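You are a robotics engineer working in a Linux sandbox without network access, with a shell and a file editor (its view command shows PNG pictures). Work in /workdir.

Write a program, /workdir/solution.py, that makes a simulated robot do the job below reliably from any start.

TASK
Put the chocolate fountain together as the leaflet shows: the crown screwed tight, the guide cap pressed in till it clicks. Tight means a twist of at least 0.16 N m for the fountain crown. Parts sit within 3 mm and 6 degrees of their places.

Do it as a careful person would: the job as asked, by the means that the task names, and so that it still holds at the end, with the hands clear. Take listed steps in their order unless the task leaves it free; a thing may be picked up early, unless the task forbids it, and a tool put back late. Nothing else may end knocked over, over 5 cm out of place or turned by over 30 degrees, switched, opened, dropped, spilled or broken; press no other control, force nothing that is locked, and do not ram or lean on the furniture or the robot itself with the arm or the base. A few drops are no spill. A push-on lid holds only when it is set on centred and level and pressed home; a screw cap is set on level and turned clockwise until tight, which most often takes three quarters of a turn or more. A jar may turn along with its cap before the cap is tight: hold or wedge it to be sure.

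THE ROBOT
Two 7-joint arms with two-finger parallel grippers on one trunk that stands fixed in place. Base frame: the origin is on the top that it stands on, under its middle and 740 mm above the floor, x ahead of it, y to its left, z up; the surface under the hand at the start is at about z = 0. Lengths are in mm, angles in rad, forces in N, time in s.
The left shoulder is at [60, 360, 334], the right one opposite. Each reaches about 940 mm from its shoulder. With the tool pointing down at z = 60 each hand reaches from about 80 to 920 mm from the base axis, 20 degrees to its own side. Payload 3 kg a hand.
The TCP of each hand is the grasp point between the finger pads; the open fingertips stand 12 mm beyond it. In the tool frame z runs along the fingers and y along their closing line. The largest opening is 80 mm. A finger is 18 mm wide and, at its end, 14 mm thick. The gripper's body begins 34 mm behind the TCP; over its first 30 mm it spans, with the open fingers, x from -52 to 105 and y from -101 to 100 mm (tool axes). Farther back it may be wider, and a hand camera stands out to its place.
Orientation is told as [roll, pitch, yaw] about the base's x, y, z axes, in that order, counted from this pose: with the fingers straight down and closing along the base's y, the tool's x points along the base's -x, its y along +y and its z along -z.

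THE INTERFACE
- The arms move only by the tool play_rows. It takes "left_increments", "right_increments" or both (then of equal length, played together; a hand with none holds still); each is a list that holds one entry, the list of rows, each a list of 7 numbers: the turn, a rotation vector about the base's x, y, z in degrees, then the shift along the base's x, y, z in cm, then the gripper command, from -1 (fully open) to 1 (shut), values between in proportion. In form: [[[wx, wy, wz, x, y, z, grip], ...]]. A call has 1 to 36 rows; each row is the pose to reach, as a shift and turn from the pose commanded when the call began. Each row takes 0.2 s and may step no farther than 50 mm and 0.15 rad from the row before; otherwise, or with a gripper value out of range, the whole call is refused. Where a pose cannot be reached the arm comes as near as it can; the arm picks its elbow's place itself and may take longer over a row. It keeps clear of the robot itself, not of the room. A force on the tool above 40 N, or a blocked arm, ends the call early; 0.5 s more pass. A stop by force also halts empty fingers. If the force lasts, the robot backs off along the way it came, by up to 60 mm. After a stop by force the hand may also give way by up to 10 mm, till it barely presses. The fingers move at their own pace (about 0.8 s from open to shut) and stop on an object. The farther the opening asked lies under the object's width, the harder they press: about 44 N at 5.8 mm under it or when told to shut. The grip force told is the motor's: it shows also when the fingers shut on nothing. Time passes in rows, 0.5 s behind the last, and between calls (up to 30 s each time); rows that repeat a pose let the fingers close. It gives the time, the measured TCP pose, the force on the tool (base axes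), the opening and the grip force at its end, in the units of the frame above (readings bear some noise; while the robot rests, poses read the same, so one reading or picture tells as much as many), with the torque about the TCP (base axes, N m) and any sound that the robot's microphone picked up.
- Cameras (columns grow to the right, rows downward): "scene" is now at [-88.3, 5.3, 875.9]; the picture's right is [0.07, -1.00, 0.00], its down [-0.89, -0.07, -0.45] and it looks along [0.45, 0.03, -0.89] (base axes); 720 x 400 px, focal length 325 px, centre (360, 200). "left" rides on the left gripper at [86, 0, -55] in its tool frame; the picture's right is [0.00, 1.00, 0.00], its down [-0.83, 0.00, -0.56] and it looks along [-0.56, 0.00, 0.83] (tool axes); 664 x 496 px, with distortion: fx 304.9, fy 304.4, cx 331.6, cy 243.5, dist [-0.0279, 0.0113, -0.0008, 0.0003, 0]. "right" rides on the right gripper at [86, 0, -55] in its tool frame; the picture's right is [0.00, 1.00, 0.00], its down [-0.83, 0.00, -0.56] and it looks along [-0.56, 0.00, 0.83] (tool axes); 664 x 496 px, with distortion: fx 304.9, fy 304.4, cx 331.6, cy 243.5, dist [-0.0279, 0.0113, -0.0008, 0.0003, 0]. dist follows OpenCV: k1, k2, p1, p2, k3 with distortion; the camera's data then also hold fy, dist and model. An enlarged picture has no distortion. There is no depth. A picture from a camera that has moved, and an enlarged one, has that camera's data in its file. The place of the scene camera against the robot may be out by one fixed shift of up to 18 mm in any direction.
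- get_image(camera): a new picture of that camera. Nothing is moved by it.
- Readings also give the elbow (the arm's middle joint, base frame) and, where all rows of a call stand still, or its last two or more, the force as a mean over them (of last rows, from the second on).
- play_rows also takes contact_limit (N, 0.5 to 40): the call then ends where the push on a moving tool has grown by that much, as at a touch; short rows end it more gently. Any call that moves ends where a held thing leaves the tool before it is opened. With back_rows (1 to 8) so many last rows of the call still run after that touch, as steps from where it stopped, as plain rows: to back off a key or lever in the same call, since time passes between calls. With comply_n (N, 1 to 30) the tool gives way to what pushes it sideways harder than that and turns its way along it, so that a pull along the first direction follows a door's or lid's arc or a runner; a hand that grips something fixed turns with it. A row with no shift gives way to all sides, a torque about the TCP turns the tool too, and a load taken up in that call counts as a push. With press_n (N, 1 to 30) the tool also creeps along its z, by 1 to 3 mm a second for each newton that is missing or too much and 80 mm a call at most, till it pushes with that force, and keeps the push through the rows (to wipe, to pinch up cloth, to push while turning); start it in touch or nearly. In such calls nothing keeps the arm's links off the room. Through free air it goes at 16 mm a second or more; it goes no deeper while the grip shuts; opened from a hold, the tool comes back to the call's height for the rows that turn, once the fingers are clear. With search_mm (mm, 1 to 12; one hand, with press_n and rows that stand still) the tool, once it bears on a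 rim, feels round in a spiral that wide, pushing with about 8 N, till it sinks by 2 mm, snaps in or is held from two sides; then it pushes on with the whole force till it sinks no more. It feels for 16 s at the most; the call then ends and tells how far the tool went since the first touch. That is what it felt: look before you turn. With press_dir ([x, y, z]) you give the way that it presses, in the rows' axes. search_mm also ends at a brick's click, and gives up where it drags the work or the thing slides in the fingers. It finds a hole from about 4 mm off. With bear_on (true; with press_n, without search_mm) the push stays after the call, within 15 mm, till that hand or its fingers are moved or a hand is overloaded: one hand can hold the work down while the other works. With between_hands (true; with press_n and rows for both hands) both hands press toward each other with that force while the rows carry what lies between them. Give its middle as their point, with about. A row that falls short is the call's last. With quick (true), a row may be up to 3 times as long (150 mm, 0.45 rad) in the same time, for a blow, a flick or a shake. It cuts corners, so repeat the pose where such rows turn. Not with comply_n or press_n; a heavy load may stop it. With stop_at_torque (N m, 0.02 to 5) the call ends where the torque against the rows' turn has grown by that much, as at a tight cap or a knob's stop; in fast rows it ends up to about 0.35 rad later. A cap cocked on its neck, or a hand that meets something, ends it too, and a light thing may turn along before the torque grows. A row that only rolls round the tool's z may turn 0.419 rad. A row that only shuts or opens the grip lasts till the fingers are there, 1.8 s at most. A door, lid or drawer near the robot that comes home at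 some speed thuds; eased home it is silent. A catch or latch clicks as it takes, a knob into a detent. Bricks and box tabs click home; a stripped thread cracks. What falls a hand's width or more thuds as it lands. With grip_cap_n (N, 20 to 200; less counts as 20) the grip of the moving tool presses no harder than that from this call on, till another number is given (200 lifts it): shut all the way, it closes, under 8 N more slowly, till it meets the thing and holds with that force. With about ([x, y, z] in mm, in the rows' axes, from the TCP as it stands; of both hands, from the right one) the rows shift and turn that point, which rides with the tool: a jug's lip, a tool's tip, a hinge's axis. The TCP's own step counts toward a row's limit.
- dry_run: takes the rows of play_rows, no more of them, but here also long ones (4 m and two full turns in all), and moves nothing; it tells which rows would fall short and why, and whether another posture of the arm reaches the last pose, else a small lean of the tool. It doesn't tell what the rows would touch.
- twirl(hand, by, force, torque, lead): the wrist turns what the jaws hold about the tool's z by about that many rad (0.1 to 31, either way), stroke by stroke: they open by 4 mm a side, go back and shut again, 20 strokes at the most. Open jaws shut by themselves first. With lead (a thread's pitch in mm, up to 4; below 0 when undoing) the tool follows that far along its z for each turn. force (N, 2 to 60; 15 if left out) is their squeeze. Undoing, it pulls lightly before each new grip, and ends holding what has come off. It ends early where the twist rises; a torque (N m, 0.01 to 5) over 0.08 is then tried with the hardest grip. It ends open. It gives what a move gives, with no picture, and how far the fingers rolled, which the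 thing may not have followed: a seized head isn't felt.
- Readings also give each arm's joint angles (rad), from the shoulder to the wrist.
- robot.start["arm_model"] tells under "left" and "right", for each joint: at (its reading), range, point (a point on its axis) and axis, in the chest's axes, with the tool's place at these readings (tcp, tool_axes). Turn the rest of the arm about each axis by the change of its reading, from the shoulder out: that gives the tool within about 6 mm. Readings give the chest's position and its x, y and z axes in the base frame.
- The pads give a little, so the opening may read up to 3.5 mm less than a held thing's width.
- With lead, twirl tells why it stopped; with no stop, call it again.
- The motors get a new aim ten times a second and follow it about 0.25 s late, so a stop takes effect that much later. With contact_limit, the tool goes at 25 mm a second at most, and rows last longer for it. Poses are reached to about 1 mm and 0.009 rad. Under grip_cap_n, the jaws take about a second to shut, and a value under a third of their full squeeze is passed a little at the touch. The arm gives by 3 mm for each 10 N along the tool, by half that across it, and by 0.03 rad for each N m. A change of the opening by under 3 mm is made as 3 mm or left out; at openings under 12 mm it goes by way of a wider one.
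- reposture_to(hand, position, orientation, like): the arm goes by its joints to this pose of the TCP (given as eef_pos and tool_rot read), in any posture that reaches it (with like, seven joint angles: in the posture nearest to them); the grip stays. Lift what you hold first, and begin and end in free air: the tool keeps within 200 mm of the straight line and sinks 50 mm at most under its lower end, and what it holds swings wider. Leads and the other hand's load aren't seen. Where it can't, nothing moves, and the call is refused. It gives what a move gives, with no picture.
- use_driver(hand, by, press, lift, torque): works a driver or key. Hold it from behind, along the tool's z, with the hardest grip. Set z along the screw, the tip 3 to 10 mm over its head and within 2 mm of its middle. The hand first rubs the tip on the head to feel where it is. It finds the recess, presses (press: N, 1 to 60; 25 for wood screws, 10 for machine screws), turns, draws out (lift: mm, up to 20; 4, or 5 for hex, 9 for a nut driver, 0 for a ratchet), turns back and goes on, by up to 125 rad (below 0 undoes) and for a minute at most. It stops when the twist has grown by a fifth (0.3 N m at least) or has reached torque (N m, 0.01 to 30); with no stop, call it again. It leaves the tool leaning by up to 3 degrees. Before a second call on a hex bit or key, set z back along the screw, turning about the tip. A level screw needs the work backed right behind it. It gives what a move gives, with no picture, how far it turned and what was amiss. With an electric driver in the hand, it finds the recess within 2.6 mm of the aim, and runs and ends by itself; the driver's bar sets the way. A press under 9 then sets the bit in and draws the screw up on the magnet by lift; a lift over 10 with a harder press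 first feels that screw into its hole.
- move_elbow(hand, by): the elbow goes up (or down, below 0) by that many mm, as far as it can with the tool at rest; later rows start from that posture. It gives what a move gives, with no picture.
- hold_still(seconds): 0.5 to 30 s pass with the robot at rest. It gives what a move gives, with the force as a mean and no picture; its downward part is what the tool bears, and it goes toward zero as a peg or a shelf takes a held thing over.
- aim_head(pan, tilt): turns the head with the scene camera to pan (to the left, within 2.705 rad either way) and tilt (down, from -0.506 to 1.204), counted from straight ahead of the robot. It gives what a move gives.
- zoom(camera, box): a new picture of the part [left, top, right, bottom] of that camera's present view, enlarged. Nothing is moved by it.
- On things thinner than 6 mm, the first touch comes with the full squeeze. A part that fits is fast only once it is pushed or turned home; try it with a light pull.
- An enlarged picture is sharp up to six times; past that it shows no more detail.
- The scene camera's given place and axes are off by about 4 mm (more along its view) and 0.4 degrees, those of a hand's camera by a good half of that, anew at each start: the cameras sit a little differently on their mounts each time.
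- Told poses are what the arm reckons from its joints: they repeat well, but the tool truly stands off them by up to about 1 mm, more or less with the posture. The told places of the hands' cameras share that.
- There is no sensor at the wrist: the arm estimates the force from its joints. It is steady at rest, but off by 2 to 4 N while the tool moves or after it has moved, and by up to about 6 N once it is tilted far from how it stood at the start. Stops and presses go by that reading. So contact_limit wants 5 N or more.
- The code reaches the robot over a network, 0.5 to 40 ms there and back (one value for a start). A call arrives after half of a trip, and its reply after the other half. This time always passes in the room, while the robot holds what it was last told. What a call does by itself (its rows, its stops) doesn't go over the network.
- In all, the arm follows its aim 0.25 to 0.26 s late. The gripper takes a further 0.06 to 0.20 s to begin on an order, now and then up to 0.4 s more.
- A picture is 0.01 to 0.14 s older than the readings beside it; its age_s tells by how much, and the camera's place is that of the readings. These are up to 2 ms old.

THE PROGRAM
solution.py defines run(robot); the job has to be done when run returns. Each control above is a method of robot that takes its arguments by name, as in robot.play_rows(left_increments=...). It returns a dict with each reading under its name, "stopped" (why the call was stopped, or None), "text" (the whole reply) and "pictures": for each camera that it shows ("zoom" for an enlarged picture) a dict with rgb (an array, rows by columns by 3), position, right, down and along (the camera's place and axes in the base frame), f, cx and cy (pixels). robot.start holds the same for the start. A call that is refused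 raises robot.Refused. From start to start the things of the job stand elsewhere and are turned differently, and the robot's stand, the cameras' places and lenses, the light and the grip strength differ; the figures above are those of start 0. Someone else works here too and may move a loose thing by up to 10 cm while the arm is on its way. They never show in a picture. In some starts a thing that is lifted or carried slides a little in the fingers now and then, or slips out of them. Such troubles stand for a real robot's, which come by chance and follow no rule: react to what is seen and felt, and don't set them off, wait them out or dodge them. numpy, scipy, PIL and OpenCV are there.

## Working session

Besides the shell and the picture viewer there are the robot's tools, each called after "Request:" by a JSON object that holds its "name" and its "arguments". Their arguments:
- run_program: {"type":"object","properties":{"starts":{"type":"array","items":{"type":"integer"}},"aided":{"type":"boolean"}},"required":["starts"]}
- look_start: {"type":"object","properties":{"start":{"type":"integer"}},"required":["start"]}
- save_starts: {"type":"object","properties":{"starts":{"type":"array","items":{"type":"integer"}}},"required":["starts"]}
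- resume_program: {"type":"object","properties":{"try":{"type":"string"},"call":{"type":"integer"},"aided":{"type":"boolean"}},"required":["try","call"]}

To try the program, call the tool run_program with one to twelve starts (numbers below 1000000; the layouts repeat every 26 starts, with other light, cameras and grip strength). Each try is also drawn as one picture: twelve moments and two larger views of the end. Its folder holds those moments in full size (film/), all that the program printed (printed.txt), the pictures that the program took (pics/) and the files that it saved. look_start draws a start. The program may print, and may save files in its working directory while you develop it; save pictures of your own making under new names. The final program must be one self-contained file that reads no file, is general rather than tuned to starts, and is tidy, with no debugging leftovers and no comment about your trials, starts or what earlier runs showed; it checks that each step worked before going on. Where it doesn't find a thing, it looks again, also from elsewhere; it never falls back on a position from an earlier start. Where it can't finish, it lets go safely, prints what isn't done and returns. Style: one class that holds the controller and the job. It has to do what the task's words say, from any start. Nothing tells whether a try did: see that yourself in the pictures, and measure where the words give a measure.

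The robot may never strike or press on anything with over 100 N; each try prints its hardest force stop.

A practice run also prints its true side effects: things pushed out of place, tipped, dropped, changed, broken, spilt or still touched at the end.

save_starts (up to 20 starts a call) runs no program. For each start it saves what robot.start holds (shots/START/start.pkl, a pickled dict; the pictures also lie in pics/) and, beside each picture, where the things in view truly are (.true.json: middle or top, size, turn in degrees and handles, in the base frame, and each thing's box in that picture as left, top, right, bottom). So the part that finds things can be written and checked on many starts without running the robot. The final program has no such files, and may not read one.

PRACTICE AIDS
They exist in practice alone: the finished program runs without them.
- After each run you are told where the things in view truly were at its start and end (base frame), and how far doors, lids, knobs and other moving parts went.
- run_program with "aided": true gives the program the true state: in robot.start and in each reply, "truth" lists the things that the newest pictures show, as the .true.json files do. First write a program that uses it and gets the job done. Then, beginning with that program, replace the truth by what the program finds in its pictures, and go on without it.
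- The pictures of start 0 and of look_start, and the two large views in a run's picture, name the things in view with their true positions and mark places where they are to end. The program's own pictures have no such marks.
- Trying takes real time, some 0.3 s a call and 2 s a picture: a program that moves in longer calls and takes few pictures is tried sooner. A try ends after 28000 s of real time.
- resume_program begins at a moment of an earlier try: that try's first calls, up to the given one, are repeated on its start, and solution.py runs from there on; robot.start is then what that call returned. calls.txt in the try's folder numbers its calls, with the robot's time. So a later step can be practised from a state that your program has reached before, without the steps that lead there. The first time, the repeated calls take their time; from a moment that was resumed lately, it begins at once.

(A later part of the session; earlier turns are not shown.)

Request:
{"name": "run_program", "arguments": {"starts": [400,401,402,403,404,405,406,407,408,409,410,411]}}

```text
start 400: the program ran to its end; ended at 563 s after 315 calls; force stops 0; side effects: none; picture: runs/048_start400/film.png
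truly, at the start (base frame, mm): fountain base middle [463.0, -37.0, 55.0], turned -169.0 degrees; drive coupling middle [625.0, -106.0, 25.0], turned -46.0 degrees; white auger middle [426.0, -243.0, 77.0], turned 90.0 degrees; riser tube middle [378.0, -429.0, 86.0], turned 109.0 degrees; large tier middle [417.0, 326.0, 30.0], turned 64.0 degrees; black spacer middle [629.0, -244.0, 22.0], turned -154.0 degrees; middle tier middle [399.0, 142.0, 30.0], turned -91.0 degrees; black spacer middle [554.0, -187.0, 22.0], turned -72.0 degrees; small tier middle [620.0, 78.0, 30.0], turned -77.0 degrees; fountain crown middle [565.0, 197.0, 25.0], turned 133.0 degrees; guide cap middle [554.0, 313.0, 27.0], turned -92.0 degrees; fountain board middle [497.0, -43.0, 12.0], turned 90.0 degrees
truly, at the end (base frame, mm): fountain base middle [463.0, -37.0, 55.0], turned -169.0 degrees; drive coupling middle [464.0, -37.0, 97.0], turned -79.0 degrees; large tier middle [463.0, -37.0, 116.0], turned -132.0 degrees; black spacer middle [463.0, -38.0, 182.0], turned -63.0 degrees; middle tier middle [464.0, -38.0, 154.0], turned -58.0 degrees; black spacer middle [464.0, -38.0, 144.0], turned 3.0 degrees; small tier middle [463.0, -38.0, 192.0], turned -35.0 degrees; fountain crown middle [463.0, -38.0, 224.0], turned -36.0 degrees; guide cap middle [463.0, -38.0, 237.0], turned -141.0 degrees
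The fountain is together: the crown is tight and the cap has clicked.

start 401: the program ran to its end; ended at 595 s after 333 calls; force stops 0; side effects: none; picture: runs/048_start401/film.png
truly, at the start (base frame, mm): fountain base middle [431.0, -103.0, 55.0], turned 99.0 degrees; drive coupling middle [638.0, -101.0, 25.0], turned 2.0 degrees; white auger middle [435.0, -230.0, 77.0], turned 90.0 degrees; riser tube middle [614.0, -196.0, 86.0], turned -49.0 degrees; large tier middle [440.0, 270.0, 30.0], turned 90.0 degrees; black spacer middle [577.0, -410.0, 22.0], turned 24.0 degrees; middle tier middle [460.0, 114.0, 30.0], turned -93.0 degrees; black spacer middle [391.0, -384.0, 22.0], turned 170.0 degrees; small tier middle [624.0, 318.0, 30.0], turned -122.0 degrees; fountain crown middle [566.0, 219.0, 25.0], turned -120.0 degrees; guide cap middle [545.0, 315.0, 27.0], turned 90.0 degrees; fountain board middle [505.0, -30.0, 12.0], turned 90.0 degrees; fountain leaflet middle [200.0, 54.0, 133.0], turned 95.0 degrees
truly, at the end (base frame, mm): fountain base middle [431.0, -103.0, 55.0], turned 99.0 degrees; drive coupling middle [431.0, -104.0, 97.0], turned 9.0 degrees; riser tube middle [431.0, -103.0, 146.0], turned 78.0 degrees; large tier middle [431.0, -104.0, 116.0], turned -180.0 degrees; middle tier middle [431.0, -104.0, 154.0], turned -59.0 degrees; black spacer middle [431.0, -104.0, 182.0], turned -30.0 degrees; small tier middle [431.0, -104.0, 192.0], turned -62.0 degrees; fountain crown middle [431.0, -103.0, 224.0], turned -43.0 degrees; guide cap middle [431.0, -103.0, 237.0], turned 37.0 degrees
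The fountain is together: the crown is tight and the cap has clicked.

start 402: the program ran to its end; ended at 602 s after 333 calls; force stops 0; side effects: none; picture: runs/048_start402/film.png
truly, at the start (base frame, mm): fountain base middle [507.0, -9.0, 55.0], turned -94.0 degrees; drive coupling middle [637.0, 24.0, 25.0], turned 29.0 degrees; white auger middle [431.0, -226.0, 77.0], turned 90.0 degrees; riser tube middle [455.0, -384.0, 86.0], turned 141.0 degrees; large tier middle [413.0, 309.0, 30.0], turned 91.0 degrees; black spacer middle [379.0, -390.0, 22.0], turned 163.0 degrees; middle tier middle [428.0, 139.0, 30.0], turned 90.0 degrees; black spacer middle [543.0, -393.0, 22.0], turned -131.0 degrees; small tier middle [586.0, -174.0, 30.0], turned 48.0 degrees; fountain crown middle [548.0, 223.0, 25.0], turned -78.0 degrees; guide cap middle [568.0, 343.0, 27.0], turned 25.0 degrees; fountain board middle [502.0, -26.0, 12.0], turned 90.0 degrees
truly, at the end (base frame, mm): fountain base middle [508.0, -9.0, 55.0], turned -94.0 degrees; drive coupling middle [508.0, -9.0, 97.0], turned -6.0 degrees; large tier middle [508.0, -8.0, 116.0], turned 142.0 degrees; middle tier middle [508.0, -9.0, 154.0], turned -139.0 degrees; black spacer middle [508.0, -9.0, 182.0], turned 168.0 degrees; small tier middle [508.0, -9.0, 192.0], turned -44.0 degrees; fountain crown middle [508.0, -9.0, 224.0], turned -36.0 degrees; guide cap middle [508.0, -9.0, 237.0], turned -21.0 degrees
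The fountain is together: the crown is tight and the cap has clicked.

start 403: the program ran to its end; ended at 581 s after 319 calls; force stops 0; side effects: none; picture: runs/048_start403/film.png
truly, at the start (base frame, mm): fountain base middle [466.0, -115.0, 55.0], turned 180.0 degrees; drive coupling middle [602.0, -61.0, 25.0], turned -16.0 degrees; white auger middle [451.0, -254.0, 77.0], turned 90.0 degrees; riser tube middle [557.0, -339.0, 86.0], turned -107.0 degrees; large tier middle [422.0, 299.0, 30.0], turned -152.0 degrees; black spacer middle [605.0, -421.0, 22.0], turned -17.0 degrees; middle tier middle [431.0, 107.0, 30.0], turned 126.0 degrees; black spacer middle [667.0, -88.0, 22.0], turned -158.0 degrees; small tier middle [584.0, 100.0, 30.0], turned 70.0 degrees; fountain crown middle [572.0, 212.0, 25.0], turned 90.0 degrees; guide cap middle [547.0, 307.0, 27.0], turned -65.0 degrees; fountain board middle [519.0, -53.0, 12.0], turned 90.0 degrees
truly, at the end (base frame, mm): fountain base middle [466.0, -115.0, 55.0], turned 180.0 degrees; drive coupling middle [466.0, -115.0, 97.0], turned -86.0 degrees; large tier middle [467.0, -115.0, 116.0], turned 20.0 degrees; black spacer middle [467.0, -115.0, 182.0], turned 52.0 degrees; middle tier middle [467.0, -115.0, 154.0], turned 59.0 degrees; black spacer middle [467.0, -115.0, 144.0], turned 149.0 degrees; small tier middle [467.0, -115.0, 192.0], turned 80.0 degrees; fountain crown middle [467.0, -115.0, 224.0], turned -107.0 degrees; guide cap middle [467.0, -115.0, 237.0], turned -108.0 degrees
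Trying again: the large tier is not where it was.
The fountain is together: the crown is tight and the cap has clicked.

start 404: the program ran to its end; ended at 680 s after 367 calls; force stops 0; side effects: none; picture: runs/048_start404/film.png
truly, at the start (base frame, mm): fountain base middle [400.0, -18.0, 55.0], turned 45.0 degrees; drive coupling middle [351.0, -131.0, 25.0], turned 43.0 degrees; white auger middle [216.0, -117.0, 77.0], turned 45.0 degrees; riser tube middle [74.0, -170.0, 86.0], turned 21.0 degrees; large tier middle [603.0, 308.0, 30.0], turned -27.0 degrees; black spacer middle [288.0, -336.0, 22.0], turned 119.0 degrees; middle tier middle [470.0, 145.0, 30.0], turned 45.0 degrees; black spacer middle [202.0, -349.0, 22.0], turned 149.0 degrees; small tier middle [593.0, -41.0, 30.0], turned -147.0 degrees; fountain crown middle [633.0, 124.0, 25.0], turned 45.0 degrees; guide cap middle [573.0, 74.0, 27.0], turned 25.0 degrees; fountain leaflet middle [223.0, 208.0, 133.0], turned 52.0 degrees; fountain board middle [407.0, -25.0, 12.0], turned 45.0 degrees
truly, at the end (base frame, mm): fountain base middle [400.0, -18.0, 55.0], turned 45.0 degrees; large tier middle [400.0, -17.0, 116.0], turned 128.0 degrees; middle tier middle [400.0, -17.0, 154.0], turned -96.0 degrees; black spacer middle [400.0, -17.0, 182.0], turned -129.0 degrees; small tier middle [400.0, -17.0, 192.0], turned -130.0 degrees; fountain crown middle [400.0, -17.0, 224.0], turned -151.0 degrees; guide cap middle [400.0, -18.0, 239.0], turned 33.0 degrees
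The fountain is together: the crown is tight and the cap has clicked.

start 405: the program ran to its end; ended at 689 s after 385 calls; force stops 0; side effects: none; picture: runs/048_start405/film.png
truly, at the start (base frame, mm): fountain base middle [640.0, -267.0, 52.0], turned -177.0 degrees; drive coupling middle [619.0, -112.0, 25.0], turned 99.0 degrees; white auger middle [430.0, -226.0, 77.0], turned 91.0 degrees; riser tube middle [389.0, -368.0, 86.0], turned -33.0 degrees; large tier middle [466.0, 342.0, 30.0], turned 93.0 degrees; black spacer middle [558.0, -423.0, 18.0], turned -76.0 degrees; middle tier middle [393.0, 132.0, 30.0], turned -85.0 degrees; black spacer middle [473.0, -153.0, 22.0], turned -3.0 degrees; small tier middle [624.0, 70.0, 30.0], turned 163.0 degrees; fountain crown middle [522.0, 161.0, 25.0], turned 81.0 degrees; guide cap middle [562.0, 296.0, 27.0], turned -161.0 degrees; fountain board middle [497.0, -25.0, 12.0], turned 91.0 degrees
truly, at the end (base frame, mm): fountain base middle [641.0, -267.0, 52.0], turned -177.0 degrees; drive coupling middle [645.0, -267.0, 94.0], turned 93.0 degrees; large tier middle [646.0, -268.0, 113.0], turned -89.0 degrees; black spacer middle [654.0, -267.0, 178.0], turned 22.0 degrees; middle tier middle [651.0, -268.0, 151.0], turned 83.0 degrees; black spacer middle [650.0, -268.0, 141.0], turned -156.0 degrees; small tier middle [655.0, -267.0, 189.0], turned -159.0 degrees; fountain crown middle [658.0, -267.0, 220.0], turned -80.0 degrees; guide cap middle [659.0, -267.0, 234.0], turned 130.0 degrees
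Trying again: the drive coupling is not where it was.
Trying again: the drive coupling slipped out.
Trying again: the middle tier slipped out.
Trying again: the middle tier slipped out.
The fountain is together: the crown is tight and the cap has clicked.

start 406: the program ran to its end; ended at 648 s after 357 calls; force stops 0; side effects: none; picture: runs/048_start406/film.png
truly, at the start (base frame, mm): fountain base middle [493.0, 38.0, 55.0], turned 89.0 degrees; drive coupling middle [633.0, -38.0, 25.0], turned -174.0 degrees; white auger middle [428.0, -160.0, 77.0], turned 89.0 degrees; riser tube middle [502.0, -245.0, 86.0], turned 136.0 degrees; large tier middle [415.0, 377.0, 30.0], turned -40.0 degrees; black spacer middle [606.0, -139.0, 22.0], turned -104.0 degrees; middle tier middle [652.0, 353.0, 30.0], turned 176.0 degrees; black spacer middle [608.0, -289.0, 22.0], turned -85.0 degrees; small tier middle [631.0, 211.0, 30.0], turned 44.0 degrees; fountain crown middle [540.0, 295.0, 25.0], turned -175.0 degrees; guide cap middle [539.0, 379.0, 27.0], turned -144.0 degrees; fountain board middle [503.0, 38.0, 12.0], turned 89.0 degrees; fountain leaflet middle [199.0, -18.0, 133.0], turned 98.0 degrees
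truly, at the end (base frame, mm): fountain base middle [493.0, 38.0, 55.0], turned 89.0 degrees; drive coupling middle [493.0, 38.0, 97.0], turned 178.0 degrees; large tier middle [493.0, 38.0, 116.0], turned -120.0 degrees; middle tier middle [493.0, 38.0, 154.0], turned -22.0 degrees; black spacer middle [492.0, 38.0, 182.0], turned 149.0 degrees; small tier middle [492.0, 38.0, 192.0], turned 178.0 degrees; fountain crown middle [493.0, 38.0, 224.0], turned 135.0 degrees; guide cap middle [493.0, 38.0, 237.0], turned 171.0 degrees
Trying again: the auger slipped out.
Trying again: the riser tube slipped out.
The fountain is together: the crown is tight and the cap has clicked.

start 407: the program ran to its end; ended at 613 s after 349 calls; force stops 0; side effects: none; picture: runs/048_start407/film.png
truly, at the start (base frame, mm): fountain base middle [490.0, -17.0, 55.0], turned 90.0 degrees; drive coupling middle [605.0, -64.0, 25.0], turned -144.0 degrees; white auger middle [429.0, -216.0, 77.0], turned 90.0 degrees; riser tube middle [384.0, -342.0, 86.0], turned -177.0 degrees; large tier middle [438.0, 284.0, 30.0], turned 90.0 degrees; black spacer middle [422.0, -134.0, 22.0], turned -94.0 degrees; middle tier middle [636.0, 369.0, 25.0], turned -1.0 degrees; black spacer middle [609.0, -369.0, 22.0], turned -1.0 degrees; small tier middle [632.0, 122.0, 30.0], turned 13.0 degrees; fountain crown middle [558.0, 248.0, 25.0], turned 90.0 degrees; guide cap middle [490.0, 188.0, 27.0], turned -49.0 degrees; fountain board middle [500.0, -17.0, 12.0], turned 90.0 degrees; fountain leaflet middle [210.0, -62.0, 133.0], turned 92.0 degrees
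truly, at the end (base frame, mm): fountain base middle [491.0, -17.0, 55.0], turned 89.0 degrees; drive coupling middle [490.0, -17.0, 97.0], turned -180.0 degrees; large tier middle [491.0, -16.0, 116.0], turned -57.0 degrees; black spacer middle [490.0, -17.0, 182.0], turned -19.0 degrees; middle tier middle [491.0, -17.0, 154.0], turned 50.0 degrees; small tier middle [490.0, -17.0, 192.0], turned 39.0 degrees; fountain crown middle [491.0, -17.0, 224.0], turned -79.0 degrees; guide cap middle [491.0, -17.0, 237.0], turned -71.0 degrees
Trying again: the crown is not where it was.
The fountain is together: the crown is tight and the cap has clicked.

start 408: the program ran to its end; ended at 577 s after 317 calls; force stops 0; side effects: none; picture: runs/048_start408/film.png
truly, at the start (base frame, mm): fountain base middle [457.0, -81.0, 55.0], turned -21.0 degrees; drive coupling middle [604.0, -33.0, 25.0], turned 137.0 degrees; white auger middle [435.0, -230.0, 77.0], turned 90.0 degrees; riser tube middle [403.0, -341.0, 86.0], turned -168.0 degrees; large tier middle [448.0, 321.0, 30.0], turned 160.0 degrees; black spacer middle [480.0, -219.0, 22.0], turned -8.0 degrees; middle tier middle [430.0, 135.0, 30.0], turned 90.0 degrees; black spacer middle [613.0, -208.0, 22.0], turned -150.0 degrees; small tier middle [641.0, 62.0, 30.0], turned 21.0 degrees; fountain crown middle [520.0, 178.0, 25.0], turned 14.0 degrees; guide cap middle [558.0, 345.0, 27.0], turned -60.0 degrees; fountain board middle [505.0, -30.0, 12.0], turned 90.0 degrees; fountain leaflet middle [218.0, -47.0, 133.0], turned 93.0 degrees
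truly, at the end (base frame, mm): fountain base middle [457.0, -81.0, 55.0], turned -21.0 degrees; drive coupling middle [457.0, -81.0, 97.0], turned 159.0 degrees; large tier middle [457.0, -81.0, 116.0], turned -20.0 degrees; black spacer middle [457.0, -81.0, 182.0], turned 39.0 degrees; middle tier middle [457.0, -81.0, 154.0], turned 100.0 degrees; black spacer middle [457.0, -81.0, 144.0], turned -79.0 degrees; small tier middle [457.0, -81.0, 192.0], turned 67.0 degrees; fountain crown middle [457.0, -81.0, 224.0], turned -139.0 degrees; guide cap middle [457.0, -81.0, 237.0], turned -116.0 degrees
The fountain is together: the crown is tight and the cap has clicked.

start 409: the program ran to its end; ended at 612 s after 335 calls; force stops 0; side effects: none; picture: runs/048_start409/film.png
truly, at the start (base frame, mm): fountain base middle [629.0, 122.0, 55.0], turned 172.0 degrees; drive coupling middle [598.0, -137.0, 25.0], turned 101.0 degrees; white auger middle [438.0, -205.0, 77.0], turned 89.0 degrees; riser tube middle [627.0, -236.0, 86.0], turned -67.0 degrees; large tier middle [446.0, 343.0, 30.0], turned 153.0 degrees; black spacer middle [603.0, -376.0, 22.0], turned 169.0 degrees; middle tier middle [487.0, -42.0, 30.0], turned -31.0 degrees; black spacer middle [363.0, -356.0, 22.0], turned -113.0 degrees; small tier middle [675.0, -52.0, 27.0], turned 116.0 degrees; fountain crown middle [575.0, 256.0, 25.0], turned 89.0 degrees; guide cap middle [562.0, 337.0, 27.0], turned 89.0 degrees; fountain board middle [513.0, -7.0, 12.0], turned 89.0 degrees
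truly, at the end (base frame, mm): fountain base middle [629.0, 122.0, 55.0], turned 172.0 degrees; large tier middle [629.0, 122.0, 116.0], turned 12.0 degrees; middle tier middle [629.0, 122.0, 154.0], turned 61.0 degrees; black spacer middle [629.0, 121.0, 182.0], turned 1.0 degrees; small tier middle [629.0, 121.0, 192.0], turned -151.0 degrees; fountain crown middle [629.0, 122.0, 224.0], turned -47.0 degrees; guide cap middle [629.0, 122.0, 237.0], turned 58.0 degrees
Trying again: the drive coupling is not where it was.
The fountain is together: the crown is tight and the cap has clicked.

start 410: the program ran to its end; ended at 626 s after 353 calls; force stops 0; side effects: none; picture: runs/048_start410/film.png
truly, at the start (base frame, mm): fountain base middle [495.0, -30.0, 55.0], turned 90.0 degrees; drive coupling middle [608.0, -60.0, 25.0], turned -34.0 degrees; white auger middle [435.0, -230.0, 77.0], turned 90.0 degrees; riser tube middle [640.0, -257.0, 86.0], turned -138.0 degrees; large tier middle [443.0, 336.0, 30.0], turned -96.0 degrees; black spacer middle [481.0, -391.0, 22.0], turned 150.0 degrees; middle tier middle [430.0, 135.0, 30.0], turned 90.0 degrees; black spacer middle [595.0, -330.0, 22.0], turned -158.0 degrees; small tier middle [606.0, 160.0, 30.0], turned 9.0 degrees; fountain crown middle [509.0, 225.0, 25.0], turned 176.0 degrees; guide cap middle [569.0, 294.0, 27.0], turned -1.0 degrees; fountain board middle [505.0, -30.0, 12.0], turned 90.0 degrees; fountain leaflet middle [188.0, -41.0, 133.0], turned 91.0 degrees
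truly, at the end (base frame, mm): fountain base middle [495.0, -30.0, 55.0], turned 90.0 degrees; drive coupling middle [495.0, -31.0, 97.0], turned -90.0 degrees; riser tube middle [495.0, -30.0, 146.0], turned 131.0 degrees; large tier middle [495.0, -30.0, 116.0], turned 101.0 degrees; black spacer middle [495.0, -31.0, 182.0], turned -87.0 degrees; middle tier middle [494.0, -31.0, 154.0], turned 72.0 degrees; small tier middle [495.0, -31.0, 192.0], turned 61.0 degrees; fountain crown middle [495.0, -30.0, 224.0], turned 19.0 degrees; guide cap middle [495.0, -30.0, 237.0], turned -36.0 degrees
The fountain is together: the crown is tight and the cap has clicked.

start 411: the program ran to its end; ended at 555 s after 320 calls; force stops 1, the hardest at 40 N; side effects: none; picture: runs/048_start411/film.png
truly, at the start (base frame, mm): fountain base middle [435.0, -7.0, 55.0], turned 142.0 degrees; drive coupling middle [573.0, 49.0, 25.0], turned 116.0 degrees; white auger middle [549.0, -202.0, 77.0], turned 136.0 degrees; riser tube middle [683.0, -41.0, 86.0], turned -14.0 degrees; large tier middle [146.0, 176.0, 30.0], turned -152.0 degrees; black spacer middle [785.0, -186.0, 22.0], turned -54.0 degrees; middle tier middle [282.0, 47.0, 30.0], turned 136.0 degrees; black spacer middle [521.0, -273.0, 22.0], turned 22.0 degrees; small tier middle [417.0, 226.0, 30.0], turned -75.0 degrees; fountain crown middle [300.0, 210.0, 25.0], turned 136.0 degrees; guide cap middle [317.0, 141.0, 27.0], turned 53.0 degrees; fountain board middle [453.0, -13.0, 12.0], turned 136.0 degrees; fountain leaflet middle [306.0, -308.0, 133.0], turned 146.0 degrees
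truly, at the end (base frame, mm): fountain base middle [436.0, -7.0, 55.0], turned 142.0 degrees; drive coupling middle [435.0, -7.0, 97.0], turned 52.0 degrees; riser tube middle [435.0, -7.0, 146.0], turned 18.0 degrees; large tier middle [436.0, -7.0, 116.0], turned -171.0 degrees; black spacer middle [435.0, -8.0, 182.0], turned -156.0 degrees; middle tier middle [436.0, -7.0, 154.0], turned 146.0 degrees; small tier middle [435.0, -8.0, 192.0], turned 112.0 degrees; fountain crown middle [435.0, -7.0, 224.0], turned 134.0 degrees; guide cap middle [435.0, -7.0, 237.0], turned 39.0 degrees
The fountain is together: the crown is tight and the cap has clicked.
```

```bash
cd /workdir && ls runs/048_start404 && tail -n 40 runs/048_start404/calls.txt | cut -c1-260; echo; tail -n 22 runs/048_start400/calls.txt | cut -c1-260; grep -n -i "stop" runs/048_start411/calls.txt | cut -c1-250 | head -20
```

```text
calls.txt
film
film.png
pics
printed.txt
solution.py
328 617.1 s play_rows
329 617.8 s play_rows
330 619.3 s play_rows
331 620.0 s play_rows
332 622.2 s play_rows
333 622.9 s play_rows
334 624.2 s play_rows
335 626.2 s play_rows
336 626.2 s zoom
337 629.2 s play_rows
338 629.2 s zoom
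339 636.1 s play_rows
340 644.4 s play_rows
341 645.7 s play_rows
342 645.8 s zoom
343 647.5 s play_rows
344 648.8 s play_rows
345 649.9 s play_rows
346 651.7 s play_rows
347 654.9 s play_rows
348 654.9 s zoom
349 655.3 s zoom
350 656.7 s play_rows
351 657.4 s play_rows
352 658.1 s play_rows
353 660.1 s play_rows
354 661.2 s play_rows
355 661.9 s play_rows
356 662.9 s play_rows
357 664.0 s play_rows
358 666.0 s play_rows
359 666.0 s zoom
360 667.9 s play_rows
361 669.2 s play_rows
362 670.7 s play_rows
363 671.7 s play_rows
364 673.0 s play_rows
365 675.0 s play_rows
366 675.0 s zoom
367 680.3 s play_rows

294 535.8 s play_rows
295 535.8 s zoom
296 536.2 s zoom
297 537.5 s play_rows
298 538.3 s play_rows
299 539.0 s play_rows
300 541.0 s play_rows
301 541.8 s play_rows
302 542.7 s play_rows
303 543.8 s play_rows
304 545.8 s play_rows
305 545.8 s zoom
306 547.5 s play_rows
307 548.8 s play_rows
308 550.3 s play_rows
309 551.4 s play_rows
310 553.1 s play_rows
311 554.8 s play_rows
312 555.9 s play_rows
313 558.1 s play_rows
314 558.2 s zoom
315 563.5 s play_rows
```

```bash
cd /workdir && grep -n "def " src/e_job.py && grep -n -i "cap" src/e_job.py
```

```text
9:    def __init__(self, robot):
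24:    def run(self):
33:    def persist(self, action, tries):
43:    def back_off(self):
53:    def let_go(self):
61:    def assemble(self):
67:    def install(self, part):
84:    def on_axis(self, part):
87:    def serves(self, arm, part):
93:    def take(self, part):
129:    def in_the_way(self, part):
140:    def over(part, tool, up, gap):
145:    def plan_grasp(self, part, arms):
165:    def set_aside(self):
199:    def lowered(self, spot, yaw, tilt):
206:    def release(self, up):
217:    def insert(self, part):
241:    def aim(self, part, above):
256:    def coax(self, goal):
265:    def height_of(self, where):
269:    def rise(self, part):
272:    def wring(self, height, opening, force, stroke=STROKE, **limit):
297:    def seat_tiers(self, part):
309:    def tighten_crown(self, part):
327:    def press_cap(self, part):
343:    def survey(self):
363:    def measure_base(self):
369:    def stations(self):
372:    def everywhere(self):
375:    def grounded(self, points):
380:    def take_stock(self, views, places, enough):
401:    def locate(self, thing):
417:    def rummage(self, part, views, places, roll):
434:    def overlook(self, place, roll=None, radius=190):
444:    def turn_to(self, place):
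448:    def viewpoint(self, place, height, back, roll=0.8, part=None):
457:    def screened(self, tool, place, part):
463:    def calibrate(self):
465:        def worth(thing):
486:    def close_ups(self, thing, where, slack=10):
494:    def inspect(self, thing, slack=10, rises=(0,), enough=0.55):
508:    def examine(self, part, guess, enough):
525:    def inspect_hold(self):
542:    def inspect_top(self, located):
557:    def check_drive(self, view, foot):
566:    def inspect_seat(self, part):
581:    def is_seated(self, part, tolerance):
589:    def learn_lens(self, camera, reply, carrier):
596:    def look(self, place, radius, solids=(), camera=None):
614:    def easiest(self, options, opening, but=None, body=HAND):
632:    def reaches(self, arm, tool):
638:    def loose(self):
641:    def solids(self, but=None):
645:    def room(self, arm, tool, opening, but=None, body=HAND):
657:    def from_things(self, points, but=None):
660:    def from_trunk(self, points):
665:    def clear_height(self, tool, lowest, margin):
678:    def use(self, arm):
686:    def park(self):
701:    def twisted(self):
706:    def unwind(self, goal, first_joint):
714:    def travel(self, goal, opening=None):
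728:    def move(self, way, step=45):
734:    def settle(self, goal):
740:    def feel_way(self, goal):
750:    def spin(self, yaw, **options):
758:    def follow(self, way, step=45, turn_step=0.14, rest=0, **options):
776:    def lose_part(self):
785:    def rows(arm, origin, way):
790:    def set_opening(self, opening):
794:    def call(self, name, **arguments):
804:    def tool(self, arm=None):
809:    def gap(self):
813:def run(robot):
28:            print("The fountain is together: the crown is tight and the cap has clicked.")
69:        finish = {SMALL.name: self.seat_tiers, CROWN.name: self.tighten_crown, CAP.name: self.press_cap}
327:    def press_cap(self, part):
328:        """Pushes on the cap's knob with the shut fingertips, ever harder, till it clicks."""
330:        touch = stance(self.arm, self.fountain.pose, part.seat + CAP.height + TIP, roll_of(self.arm, self.tool()))
339:            raise RuntimeError("the cap has not clicked home")
```

View /workdir/runs/048_start404/film.png

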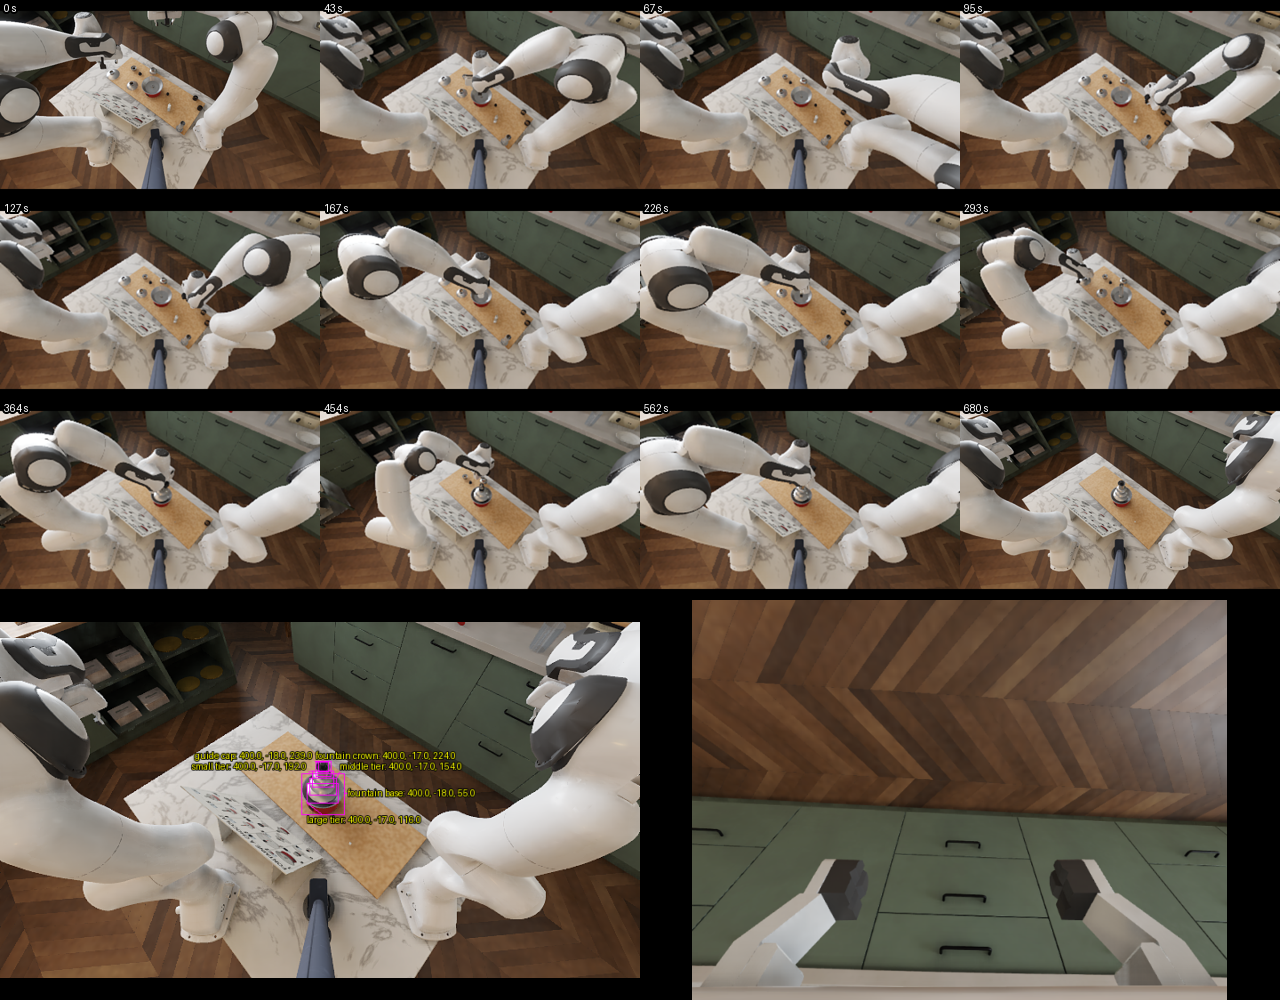

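```bash
cd /workdir && sed -n 1,342p src/e_job.py
```

```text
# ---------------------------------------------------------------- the controller and the job

class FountainBuilder:
    """One arm works at a time while the other waits at the side. A setback raises RuntimeError.

    A thing is "seen" when its pose is roughly known and "exact" when it has been measured close up.
    """

    def __init__(self, robot):
        self.robot, self.readings, self.lens = robot, dict(robot.start), {}
        self.arms = [Record(name=name, side=side, opening=80, lens_error=None,
                            shoulder=np.add(robot.start["chest position"], robot.start["arm_model"][name]["point"][0]))
                     for name, side in (("left", 1), ("right", -1))]
        for self.arm in self.arms:
            self.learn_lens(self.arm.name, robot.start, self.tool())
        self.fountain = Record(shape=BASE, pose=None, seen=False, exact=False, misses=0)
        self.parts = [Record(shape=shape, grip=grip, width=width, seat=seat, play=play, guided=guided, pose=None,
                             seen=False, exact=False, misses=0, clicked=False, tried=[])
                      for shape, grip, width, seat, play, guided in STEPS]
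        self.fitted, self.fixtures, self.board, self.held, self.hold = [], [], pose(), None, None

    # ------------------------------------------------------------ the job

    def run(self):
        try:
            for action, tries in ((self.survey, 4), (self.measure_base, 6), (self.assemble, 18), (self.park, 4)):
                self.persist(action, tries)
            print("The fountain is together: the crown is tight and the cap has clicked.")
        except Exception as trouble:
            print(f"Stopped: {trouble}. Not done:", ", ".join(part.shape.name for part in self.parts) or "parking")
            self.let_go()

    def persist(self, action, tries):
        for left in reversed(range(tries)):
            try:
                return action()
            except RuntimeError as trouble:
                if not left:
                    raise
                print(f"Trying again: {trouble}.")
                self.back_off()

    def back_off(self):
        """Rises clear of the work, with the part if it is still in the fingers."""
        if not self.held:
            self.set_opening(min(80, self.gap() + 18))
        rise = self.fountain.shape.height + 50 + (self.held.grip if self.held else TIP) - self.tool()[2, 3]
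        self.follow([moved(self.tool(), Z * max(rise, 0))], 15)
        if self.twisted():
            with suppress(RuntimeError):
                self.park()

    def let_go(self):
        for action in (self.back_off, self.set_aside, self.park):
            try:
                if self.held or action != self.set_aside:
                    action()
            except RuntimeError as trouble:
                print(f"While letting go: {trouble}.")

    def assemble(self):
        while self.parts:
            self.install(self.parts[0])
            self.fitted.append(part := self.parts.pop(0))
            self.fountain.shape = stacked(self.fountain.shape, part.shape, part.seat)

    def install(self, part):
        """Gets a part onto its seat from wherever it is, and makes it fast there."""
        finish = {SMALL.name: self.seat_tiers, CROWN.name: self.tighten_crown, CAP.name: self.press_cap}
        for _ in range(12):
            too_soon = [other for other in self.parts[1:] if other.seen and self.on_axis(other)]
            if self.held is part and angle(self.hold[:3, 2], -Z) < 0.18 and self.serves(self.arm, part):
                self.insert(part)
            elif self.held:
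                self.set_aside()
            elif too_soon:
                self.take(too_soon[-1])
            elif self.on_axis(part) and self.is_seated(part, part.play + 2.5):
                return finish[part.shape.name](part) if part.shape.name in finish else None
            else:
                self.take(part)
        raise RuntimeError(f"the {part.shape.name} does not get onto its seat")

    def on_axis(self, part):
        return part.pose is not None and np.hypot(*apply(np.linalg.inv(self.fountain.pose), part.pose[:3, 3])[:2]) < 6

    def serves(self, arm, part):
        """Whether an arm reaches high enough over the fountain to fit the part."""
        return strain(arm, stance(arm, self.fountain.pose, self.fountain.shape.height + part.grip + 25, 0)) < 1.5

    # ------------------------------------------------------------ taking and setting down

    def take(self, part):
        name = part.shape.name
        if not (part.seen and self.on_axis(part)):
            self.locate(part)
        plan = self.plan_grasp(part, self.arms)
        self.use(plan.arm)
        place, top = middle(part.shape, part.pose), skeleton(part.shape, part.pose)[:, 2].max()
        self.travel(self.viewpoint(place, top + 45, 0, roll_of(plan.arm, plan.tool), part), part.width + 18)
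        if self.inspect(part, enough=0.3) < 0.72 or not stands(part):
            if not self.examine(part, part.pose, 0.55):
                raise RuntimeError(f"the {name} can't be made out")
        plan = self.plan_grasp(part, [self.arm])
        plan = plan if plan.cost < BARRED else self.plan_grasp(part, self.arms)
        part.exact = False
        if plan.cost >= BARRED:
            return self.take(self.in_the_way(part))
        part.tried.append(plan.tool)
        self.use(plan.arm)
        up = self.fountain.pose[:3, 2] if self.on_axis(part) else upward(plan.tool)
        self.travel(self.over(part, plan.tool, up, 10), plan.opening)
        if self.feel_way(plan.tool) > 3:
            raise RuntimeError(f"the hand met something on its way to the {name}")
        self.set_opening(0)
        if self.gap() < EMPTY or stands(part) and abs(self.gap() - part.width) > 5:
            raise RuntimeError(f"the fingers did not close on the {name}")
        self.held, self.hold = part, np.linalg.inv(self.tool()) @ part.pose
        self.hold[1, 3] -= apply(np.linalg.inv(self.tool()), plan.tool[:3, 3])[1]  # the fingers centre it
        if part.shape is SPACER and self.hold[2, 2] > 0:  # it is the same either way up
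            self.hold = self.hold @ pose(Z * SPACER.height, X * np.pi)
        if plan.opening == PINCH:  # the dome swings in line with the fingers as it rises
            axis = unit(np.array([0, np.sign(self.hold[1, 2]), np.tan(slope(part.shape))]))
            self.hold = moved(self.hold, turn=swing(self.hold[:3, 2], axis), about=0 * Z)
        if part.shape is AUGER and stands(part) and len(self.fixtures) == 1:
            self.fixtures.append((PEG, part.pose))
        return self.move([moved(self.tool(), (80 if plan.opening == PINCH else 40) * up)], 10)

    def in_the_way(self, part):
        """The neighbour that has to be moved before a hand can get at the next part."""
        for other in self.parts[1:] if part is self.parts[0] else []:
            if other.seen and apart(other.pose[:3, 3], part.pose[:3, 3]) < 280:
                where, other.pose = other.pose, None
                freed, other.pose = self.plan_grasp(part, self.arms).cost < BARRED, where
                if freed:
                    return other
        raise RuntimeError(f"no hand can get at the {part.shape.name}")

    @staticmethod
    def over(part, tool, up, gap):
        """The tool drawn back till its fingertips are a gap over the part."""
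        return moved(tool, ((skeleton(part.shape, part.pose) @ up).max() + gap
                            - (apply(tool, fingers(part.width)) @ up).min()) * up)

    def plan_grasp(self, part, arms):
        """The easiest way to take a part with one of these arms."""
        plans, floor = [], skeleton(part.shape, part.pose)[:, 2].min()
        for where, height, opening, holds in ways_to_hold(part):
            options = []
            for arm in arms:
                detour, serves = effort(arm, part.pose[:3, 3]) + 0.3 * (arm is not self.arm), self.serves(arm, part)
                for (offset, cost), roll in product(holds, np.linspace(-3.1, 3.1, 41)):
                    tool = stance(arm, where, height, roll, offset)
                    if tool[2, 2] < -0.5:
                        tips = apply(tool, fingers(opening))
                        lift = max(0, (np.maximum(self.grounded(tips)[:, 2], floor) + 2 - tips[:, 2]).max())
                        cost += detour + 5 * (cost < 5 and not serves) + lift / 4 + BARRED * (lift > 9)
                        cost += 4 * sum((abs(tool - old) < (0.4, 0.4, 0.4, 15)).all() for old in part.tried)
                        options.append((cost, arm, moved(tool, lift * upward(tool))))
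            plans.append(self.easiest(options, opening, part))
            if plans[-1].cost < 6:
                break
        return min(plans, key=lambda plan: plan.cost)

    def set_aside(self):
        """Puts the held part down, as upright as the hand allows, where it is easy to take and to fit."""
        part, shape = self.held, self.held.shape
        self.inspect_hold()
        lean = angle(self.hold[:3, 2], -Z)
        tilts = (0, np.pi / 2) if slender(shape) else np.arange(0, lean, 0.1)
        tilt = next((tilt for tilt in tilts if abs(lean - tilt) < STEEPEST
                     and apply(self.lowered(0 * Z, 0, tilt), HAND)[:, 2].min() > 8), lean)
        size = bulk(shape) if tilt else shape.radius
        spots = apply(self.board, box((size - 365, size - 125, 0), (365 - size, 125 - size, 0), 25))
        low, high = (np.minimum(self.from_things(spots + rise * Z), self.from_trunk(spots + rise * Z))
                     for rise in (0, PALM + 10 + (0 if tilt else part.grip)))
        efforts = {arm.name: np.array([effort(arm, spot) for spot in spots]) for arm in self.arms}
        cost = (np.maximum(size + 35 - low, 0) / 3 + np.maximum(110 - high, 0) / 15 + efforts[self.arm.name]
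                + np.min([efforts[arm.name] + 9 * (not self.serves(arm, part)) for arm in self.arms], axis=0)
                + np.linalg.norm(spots - self.tool()[:3, 3], axis=1) / 1000)
        if lean > 0.7:  # the hand must be able to lean either way there
            cost += np.maximum(abs(apart(spots, self.arm.shoulder) - 450) - 60, 0) / 20 + np.maximum(170 - high, 0) / 30
        if part is not self.parts[0]:
            cost += np.maximum(280 - apart(spots, self.parts[0].pose[:3, 3]), 0) / 10
        tool = self.lowered(0 * Z, 0, tilt)
        if is_tier(shape) and lean > 2:  # the hand draws back level, so that its upper finger pulls the tier over
            away = unit(upward(tool) * (1, 1, 0)) @ tool[:3, :3]
            later = pose(70 * away)
        else:  # a part that is left lying needs room for the next hold too
            away = upward(tool) @ tool[:3, :3]
            later = pose(apply(self.hold, Z * part.grip), max(lean - 1.2, 0) * unit(swing(Z, -self.hold[:3, 2])))
        body = np.vstack([HAND, apply(later, HAND)]) if tilt > 0.6 else HAND
        tool = self.easiest([(cost[k], self.arm, self.lowered(spots[k], yaw, tilt)) for k in np.argsort(cost)[:30]
                             for yaw in np.arange(16) * np.pi / 8], part.width + 14, body=body).tool
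        self.travel(moved(tool, 25 * Z))
        self.feel_way(moved(tool, -4 * Z))
        self.release(tool[:3, :3] @ away)

    def lowered(self, spot, yaw, tilt):
        """The tool pose in which the held part, tilted so as to right the hand, just touches down on a spot."""
        shape, tool = self.held.shape, pose(turn=Z * yaw) @ np.linalg.inv(self.hold)
        tool = moved(tool, turn=tilt * unit(swing(tool[:3, 2], -Z)))
        lowest = apply(tool, np.vstack([skeleton(shape, self.hold), fingers(self.gap())]))[:, 2].min()
        return moved(tool, spot - (*middle(shape, tool @ self.hold)[:2], lowest))

    def release(self, up):
        """Takes the push off first, or a finger that still bears on the part would drag it along."""
        part, push = self.held, self.readings[self.arm.name + "_force"] @ up
        part.pose = self.tool() @ self.hold
        self.follow([moved(self.tool(), (GIVE * max(push, 0) + 0.5) * up)])
        self.held = None
        self.set_opening(min(80, self.gap() + 15))
        self.move([self.over(part, self.tool(), up, 18 if stands(part) else 32)], 15)

    # ------------------------------------------------------------ fitting

    def insert(self, part):
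        """Lines the held part up over the fountain, lowers it as far as it goes and lets go."""
        top = self.fountain.shape.height
        above = top + (25 if part.shape.keyed or slender(part.shape) else 12)
        self.aim(part, above)
        if not self.inspect_hold():
            return self.set_aside()
        axis, seat = self.fountain.pose[:3, 2], self.fountain.pose @ pose(Z * part.seat)
        yaw = heading((self.tool() @ self.hold)[:3, 0] @ seat[:3, :3])
        tool = seat @ pose(turn=Z * (yaw - part.shape.keyed * wrap(yaw, np.pi / 2))) @ np.linalg.inv(self.hold)
        self.move([moved(tool, (above - part.seat) * axis)], 25)
        self.settle(moved(tool, (above - part.seat) * axis))
        # The palm must stay over the auger's tip, so the lower rings slide the last of their way down the tube.
        lowest = max(-2, top + 3 - PALM - self.height_of(tool))
        goal = moved(tool, lowest * axis)
        rise = lowest + self.feel_way(goal)
        if part.shape.keyed and part.guided < rise < 14:
            rise = lowest + self.coax(goal)
        if rise > part.guided:
            raise RuntimeError(f"the {part.shape.name} did not go on")
        if part.shape is AUGER:  # on a leaning base it could rock over if it were let go on the uphill side
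            self.follow([moved(self.tool(), turn=0.3 * swing(Z, axis), about=seat[:3, 3])])
        return self.release(axis)

    def aim(self, part, above):
        """Holds the part beside the fountain's top, and measures that top with the same camera."""
        for attempt in range(3):
            if not self.fountain.exact:
                self.measure_base()
            yaws = np.arange(0, 2 * np.pi, np.pi / (2 if part.shape.keyed else 12))
            tools = [self.fountain.pose @ pose(Z * above, Z * yaw) @ np.linalg.inv(self.hold) for yaw in yaws]
            tool = self.easiest([(0, self.arm, tool) for tool in tools], part.width + 14).tool
            beside = [moved(tool, side * (part.shape.radius + 28) * tool[:3, 1]) for side in (-1, 1)]
            self.travel(min(beside, key=lambda option: strain(self.arm, option)
                            + np.linalg.norm((option - self.tool())[:2, 3]) / 100))
            if self.inspect_top(located=attempt > 0):
                return
        raise RuntimeError("the fountain's top can't be made out")

    def coax(self, goal):
        """Pushes lightly on a keyed part while turning it to and fro. Returns how much of the way is left."""
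        start, axis = self.tool(), self.fountain.pose[:3, 2]
        for yaw in np.radians([3, -3, 6, -6, 9, -9]):
            sunk = self.height_of(start) - self.height_of(self.tool())
            if sunk < 4:
                self.follow([moved(start, -sunk * axis, yaw * axis, self.fountain.pose[:3, 3])], rest=3, press_n=6)
        return self.feel_way(moved(self.tool(), (self.height_of(goal) - self.height_of(self.tool())) * axis))

    def height_of(self, where):
        """Height over the fountain's foot, along its axis."""
        return (where - self.fountain.pose)[:3, 3] @ self.fountain.pose[:3, 2]

    def rise(self, part):
        return self.height_of(part.pose) - part.seat

    def wring(self, height, opening, force, stroke=STROKE, **limit):
        """Presses the fingertips on what is at this height and turns it clockwise by one stroke.

        Returns the height at the stroke's end and how far it turned.
        """
        axis = self.fountain.pose[:3, 2]
        over = stance(self.arm, self.fountain.pose, height + TIP + 8, roll_of(self.arm, self.tool()))
        if self.arm.opening != opening:
            self.travel(moved(over, 20 * axis), opening)
            self.move([over], 8)
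        start = stance(self.arm, self.fountain.pose, height + TIP + 3, self.arm.side * stroke / 2)
        self.spin(self.arm.side * (roll_of(self.arm, start) - roll_of(self.arm, self.tool())))
        self.settle(start)
        self.follow([self.tool()], rest=4, press_n=force)
        if force > 20:
            drift = np.cross(axis, np.cross((self.tool() - start)[:3, 3], axis))
            self.follow([moved(self.tool(), -1.5 * drift)], press_n=force)
        self.spin(-stroke, press_n=force, **limit)
        sunk, push = height + TIP - self.height_of(self.tool()), self.readings[self.arm.name + "_force"] @ axis
        turn = self.arm.side * (roll_of(self.arm, start) - roll_of(self.arm, self.tool()))
        self.follow([moved(self.tool(), (GIVE * max(push, 0) + 10 + max(sunk, 0)) * axis)])
        if sunk > 7:
            raise RuntimeError("the fingertips slid off what they were turning")
        return height - sunk, turn

    def seat_tiers(self, part):
        """The upper tiers can catch on their spacers; turning the top one under a push settles both."""
        for force in (9, 9, 14, 9, 14, 18):
            height = self.height_of(part.pose) + DOME
            for _ in range(2):
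                height = self.wring(height, 44, force)[0]
            self.move([moved(self.tool(), 40 * self.fountain.pose[:3, 2])], 15)
            if self.is_seated(part, 1.2) and height < part.seat + DOME + 1.2 or not part.seen:
                break
        if not part.seen or self.rise(part) > 2.8:
            raise RuntimeError("the tiers do not settle")

    def tighten_crown(self, part):
        """Runs the crown down, then tightens it under a hard push, which keeps the tube from turning along.

        The fingertips are wedged in the crown's funnel, so that the stack can't tip away from under them.
        """
        height, opening, tight = self.height_of(part.pose) + FUNNEL, 5, False
        for _ in range(8):
            before, height = height, self.wring(height, opening, 11)[0]
            if before - height < 0.9 and height < part.seat + FUNNEL + 1.2:
                break
        for _ in range(2):
            self.wring(height, opening, 30, 1.5)
        for margin in (1.6, 1.6, 1.6, 1.6, 1.3, 1.3, 1.1, 1.1):
            tight = tight or self.wring(height, opening, 30, 1.5, stop_at_torque=margin * TIGHT)[1] < 1.2
        self.move([moved(self.tool(), 30 * self.fountain.pose[:3, 2])], 15)
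        if not (self.is_seated(part, 1.5) and tight):
            raise RuntimeError("the crown is not tight on its seat")

    def press_cap(self, part):
        """Pushes on the cap's knob with the shut fingertips, ever harder, till it clicks."""
        axis = self.fountain.pose[:3, 2]
        touch = stance(self.arm, self.fountain.pose, part.seat + CAP.height + TIP, roll_of(self.arm, self.tool()))
        self.set_opening(0)
        self.travel(moved(touch, 12 * axis))
        self.feel_way(moved(touch, -3 * axis))
        for force, deeper in ((18, 0), (30, 0), (None, 3), (None, 7)):
            if not part.clicked:
                self.follow([moved(self.tool(), -deeper * axis)], rest=5, **({"press_n": force} if force else {}))
        self.follow([moved(self.tool(), 45 * axis)], 15)
        if not (self.is_seated(part, 1.5) and part.clicked):
            raise RuntimeError("the cap has not clicked home")

    # ------------------------------------------------------------ finding things
```

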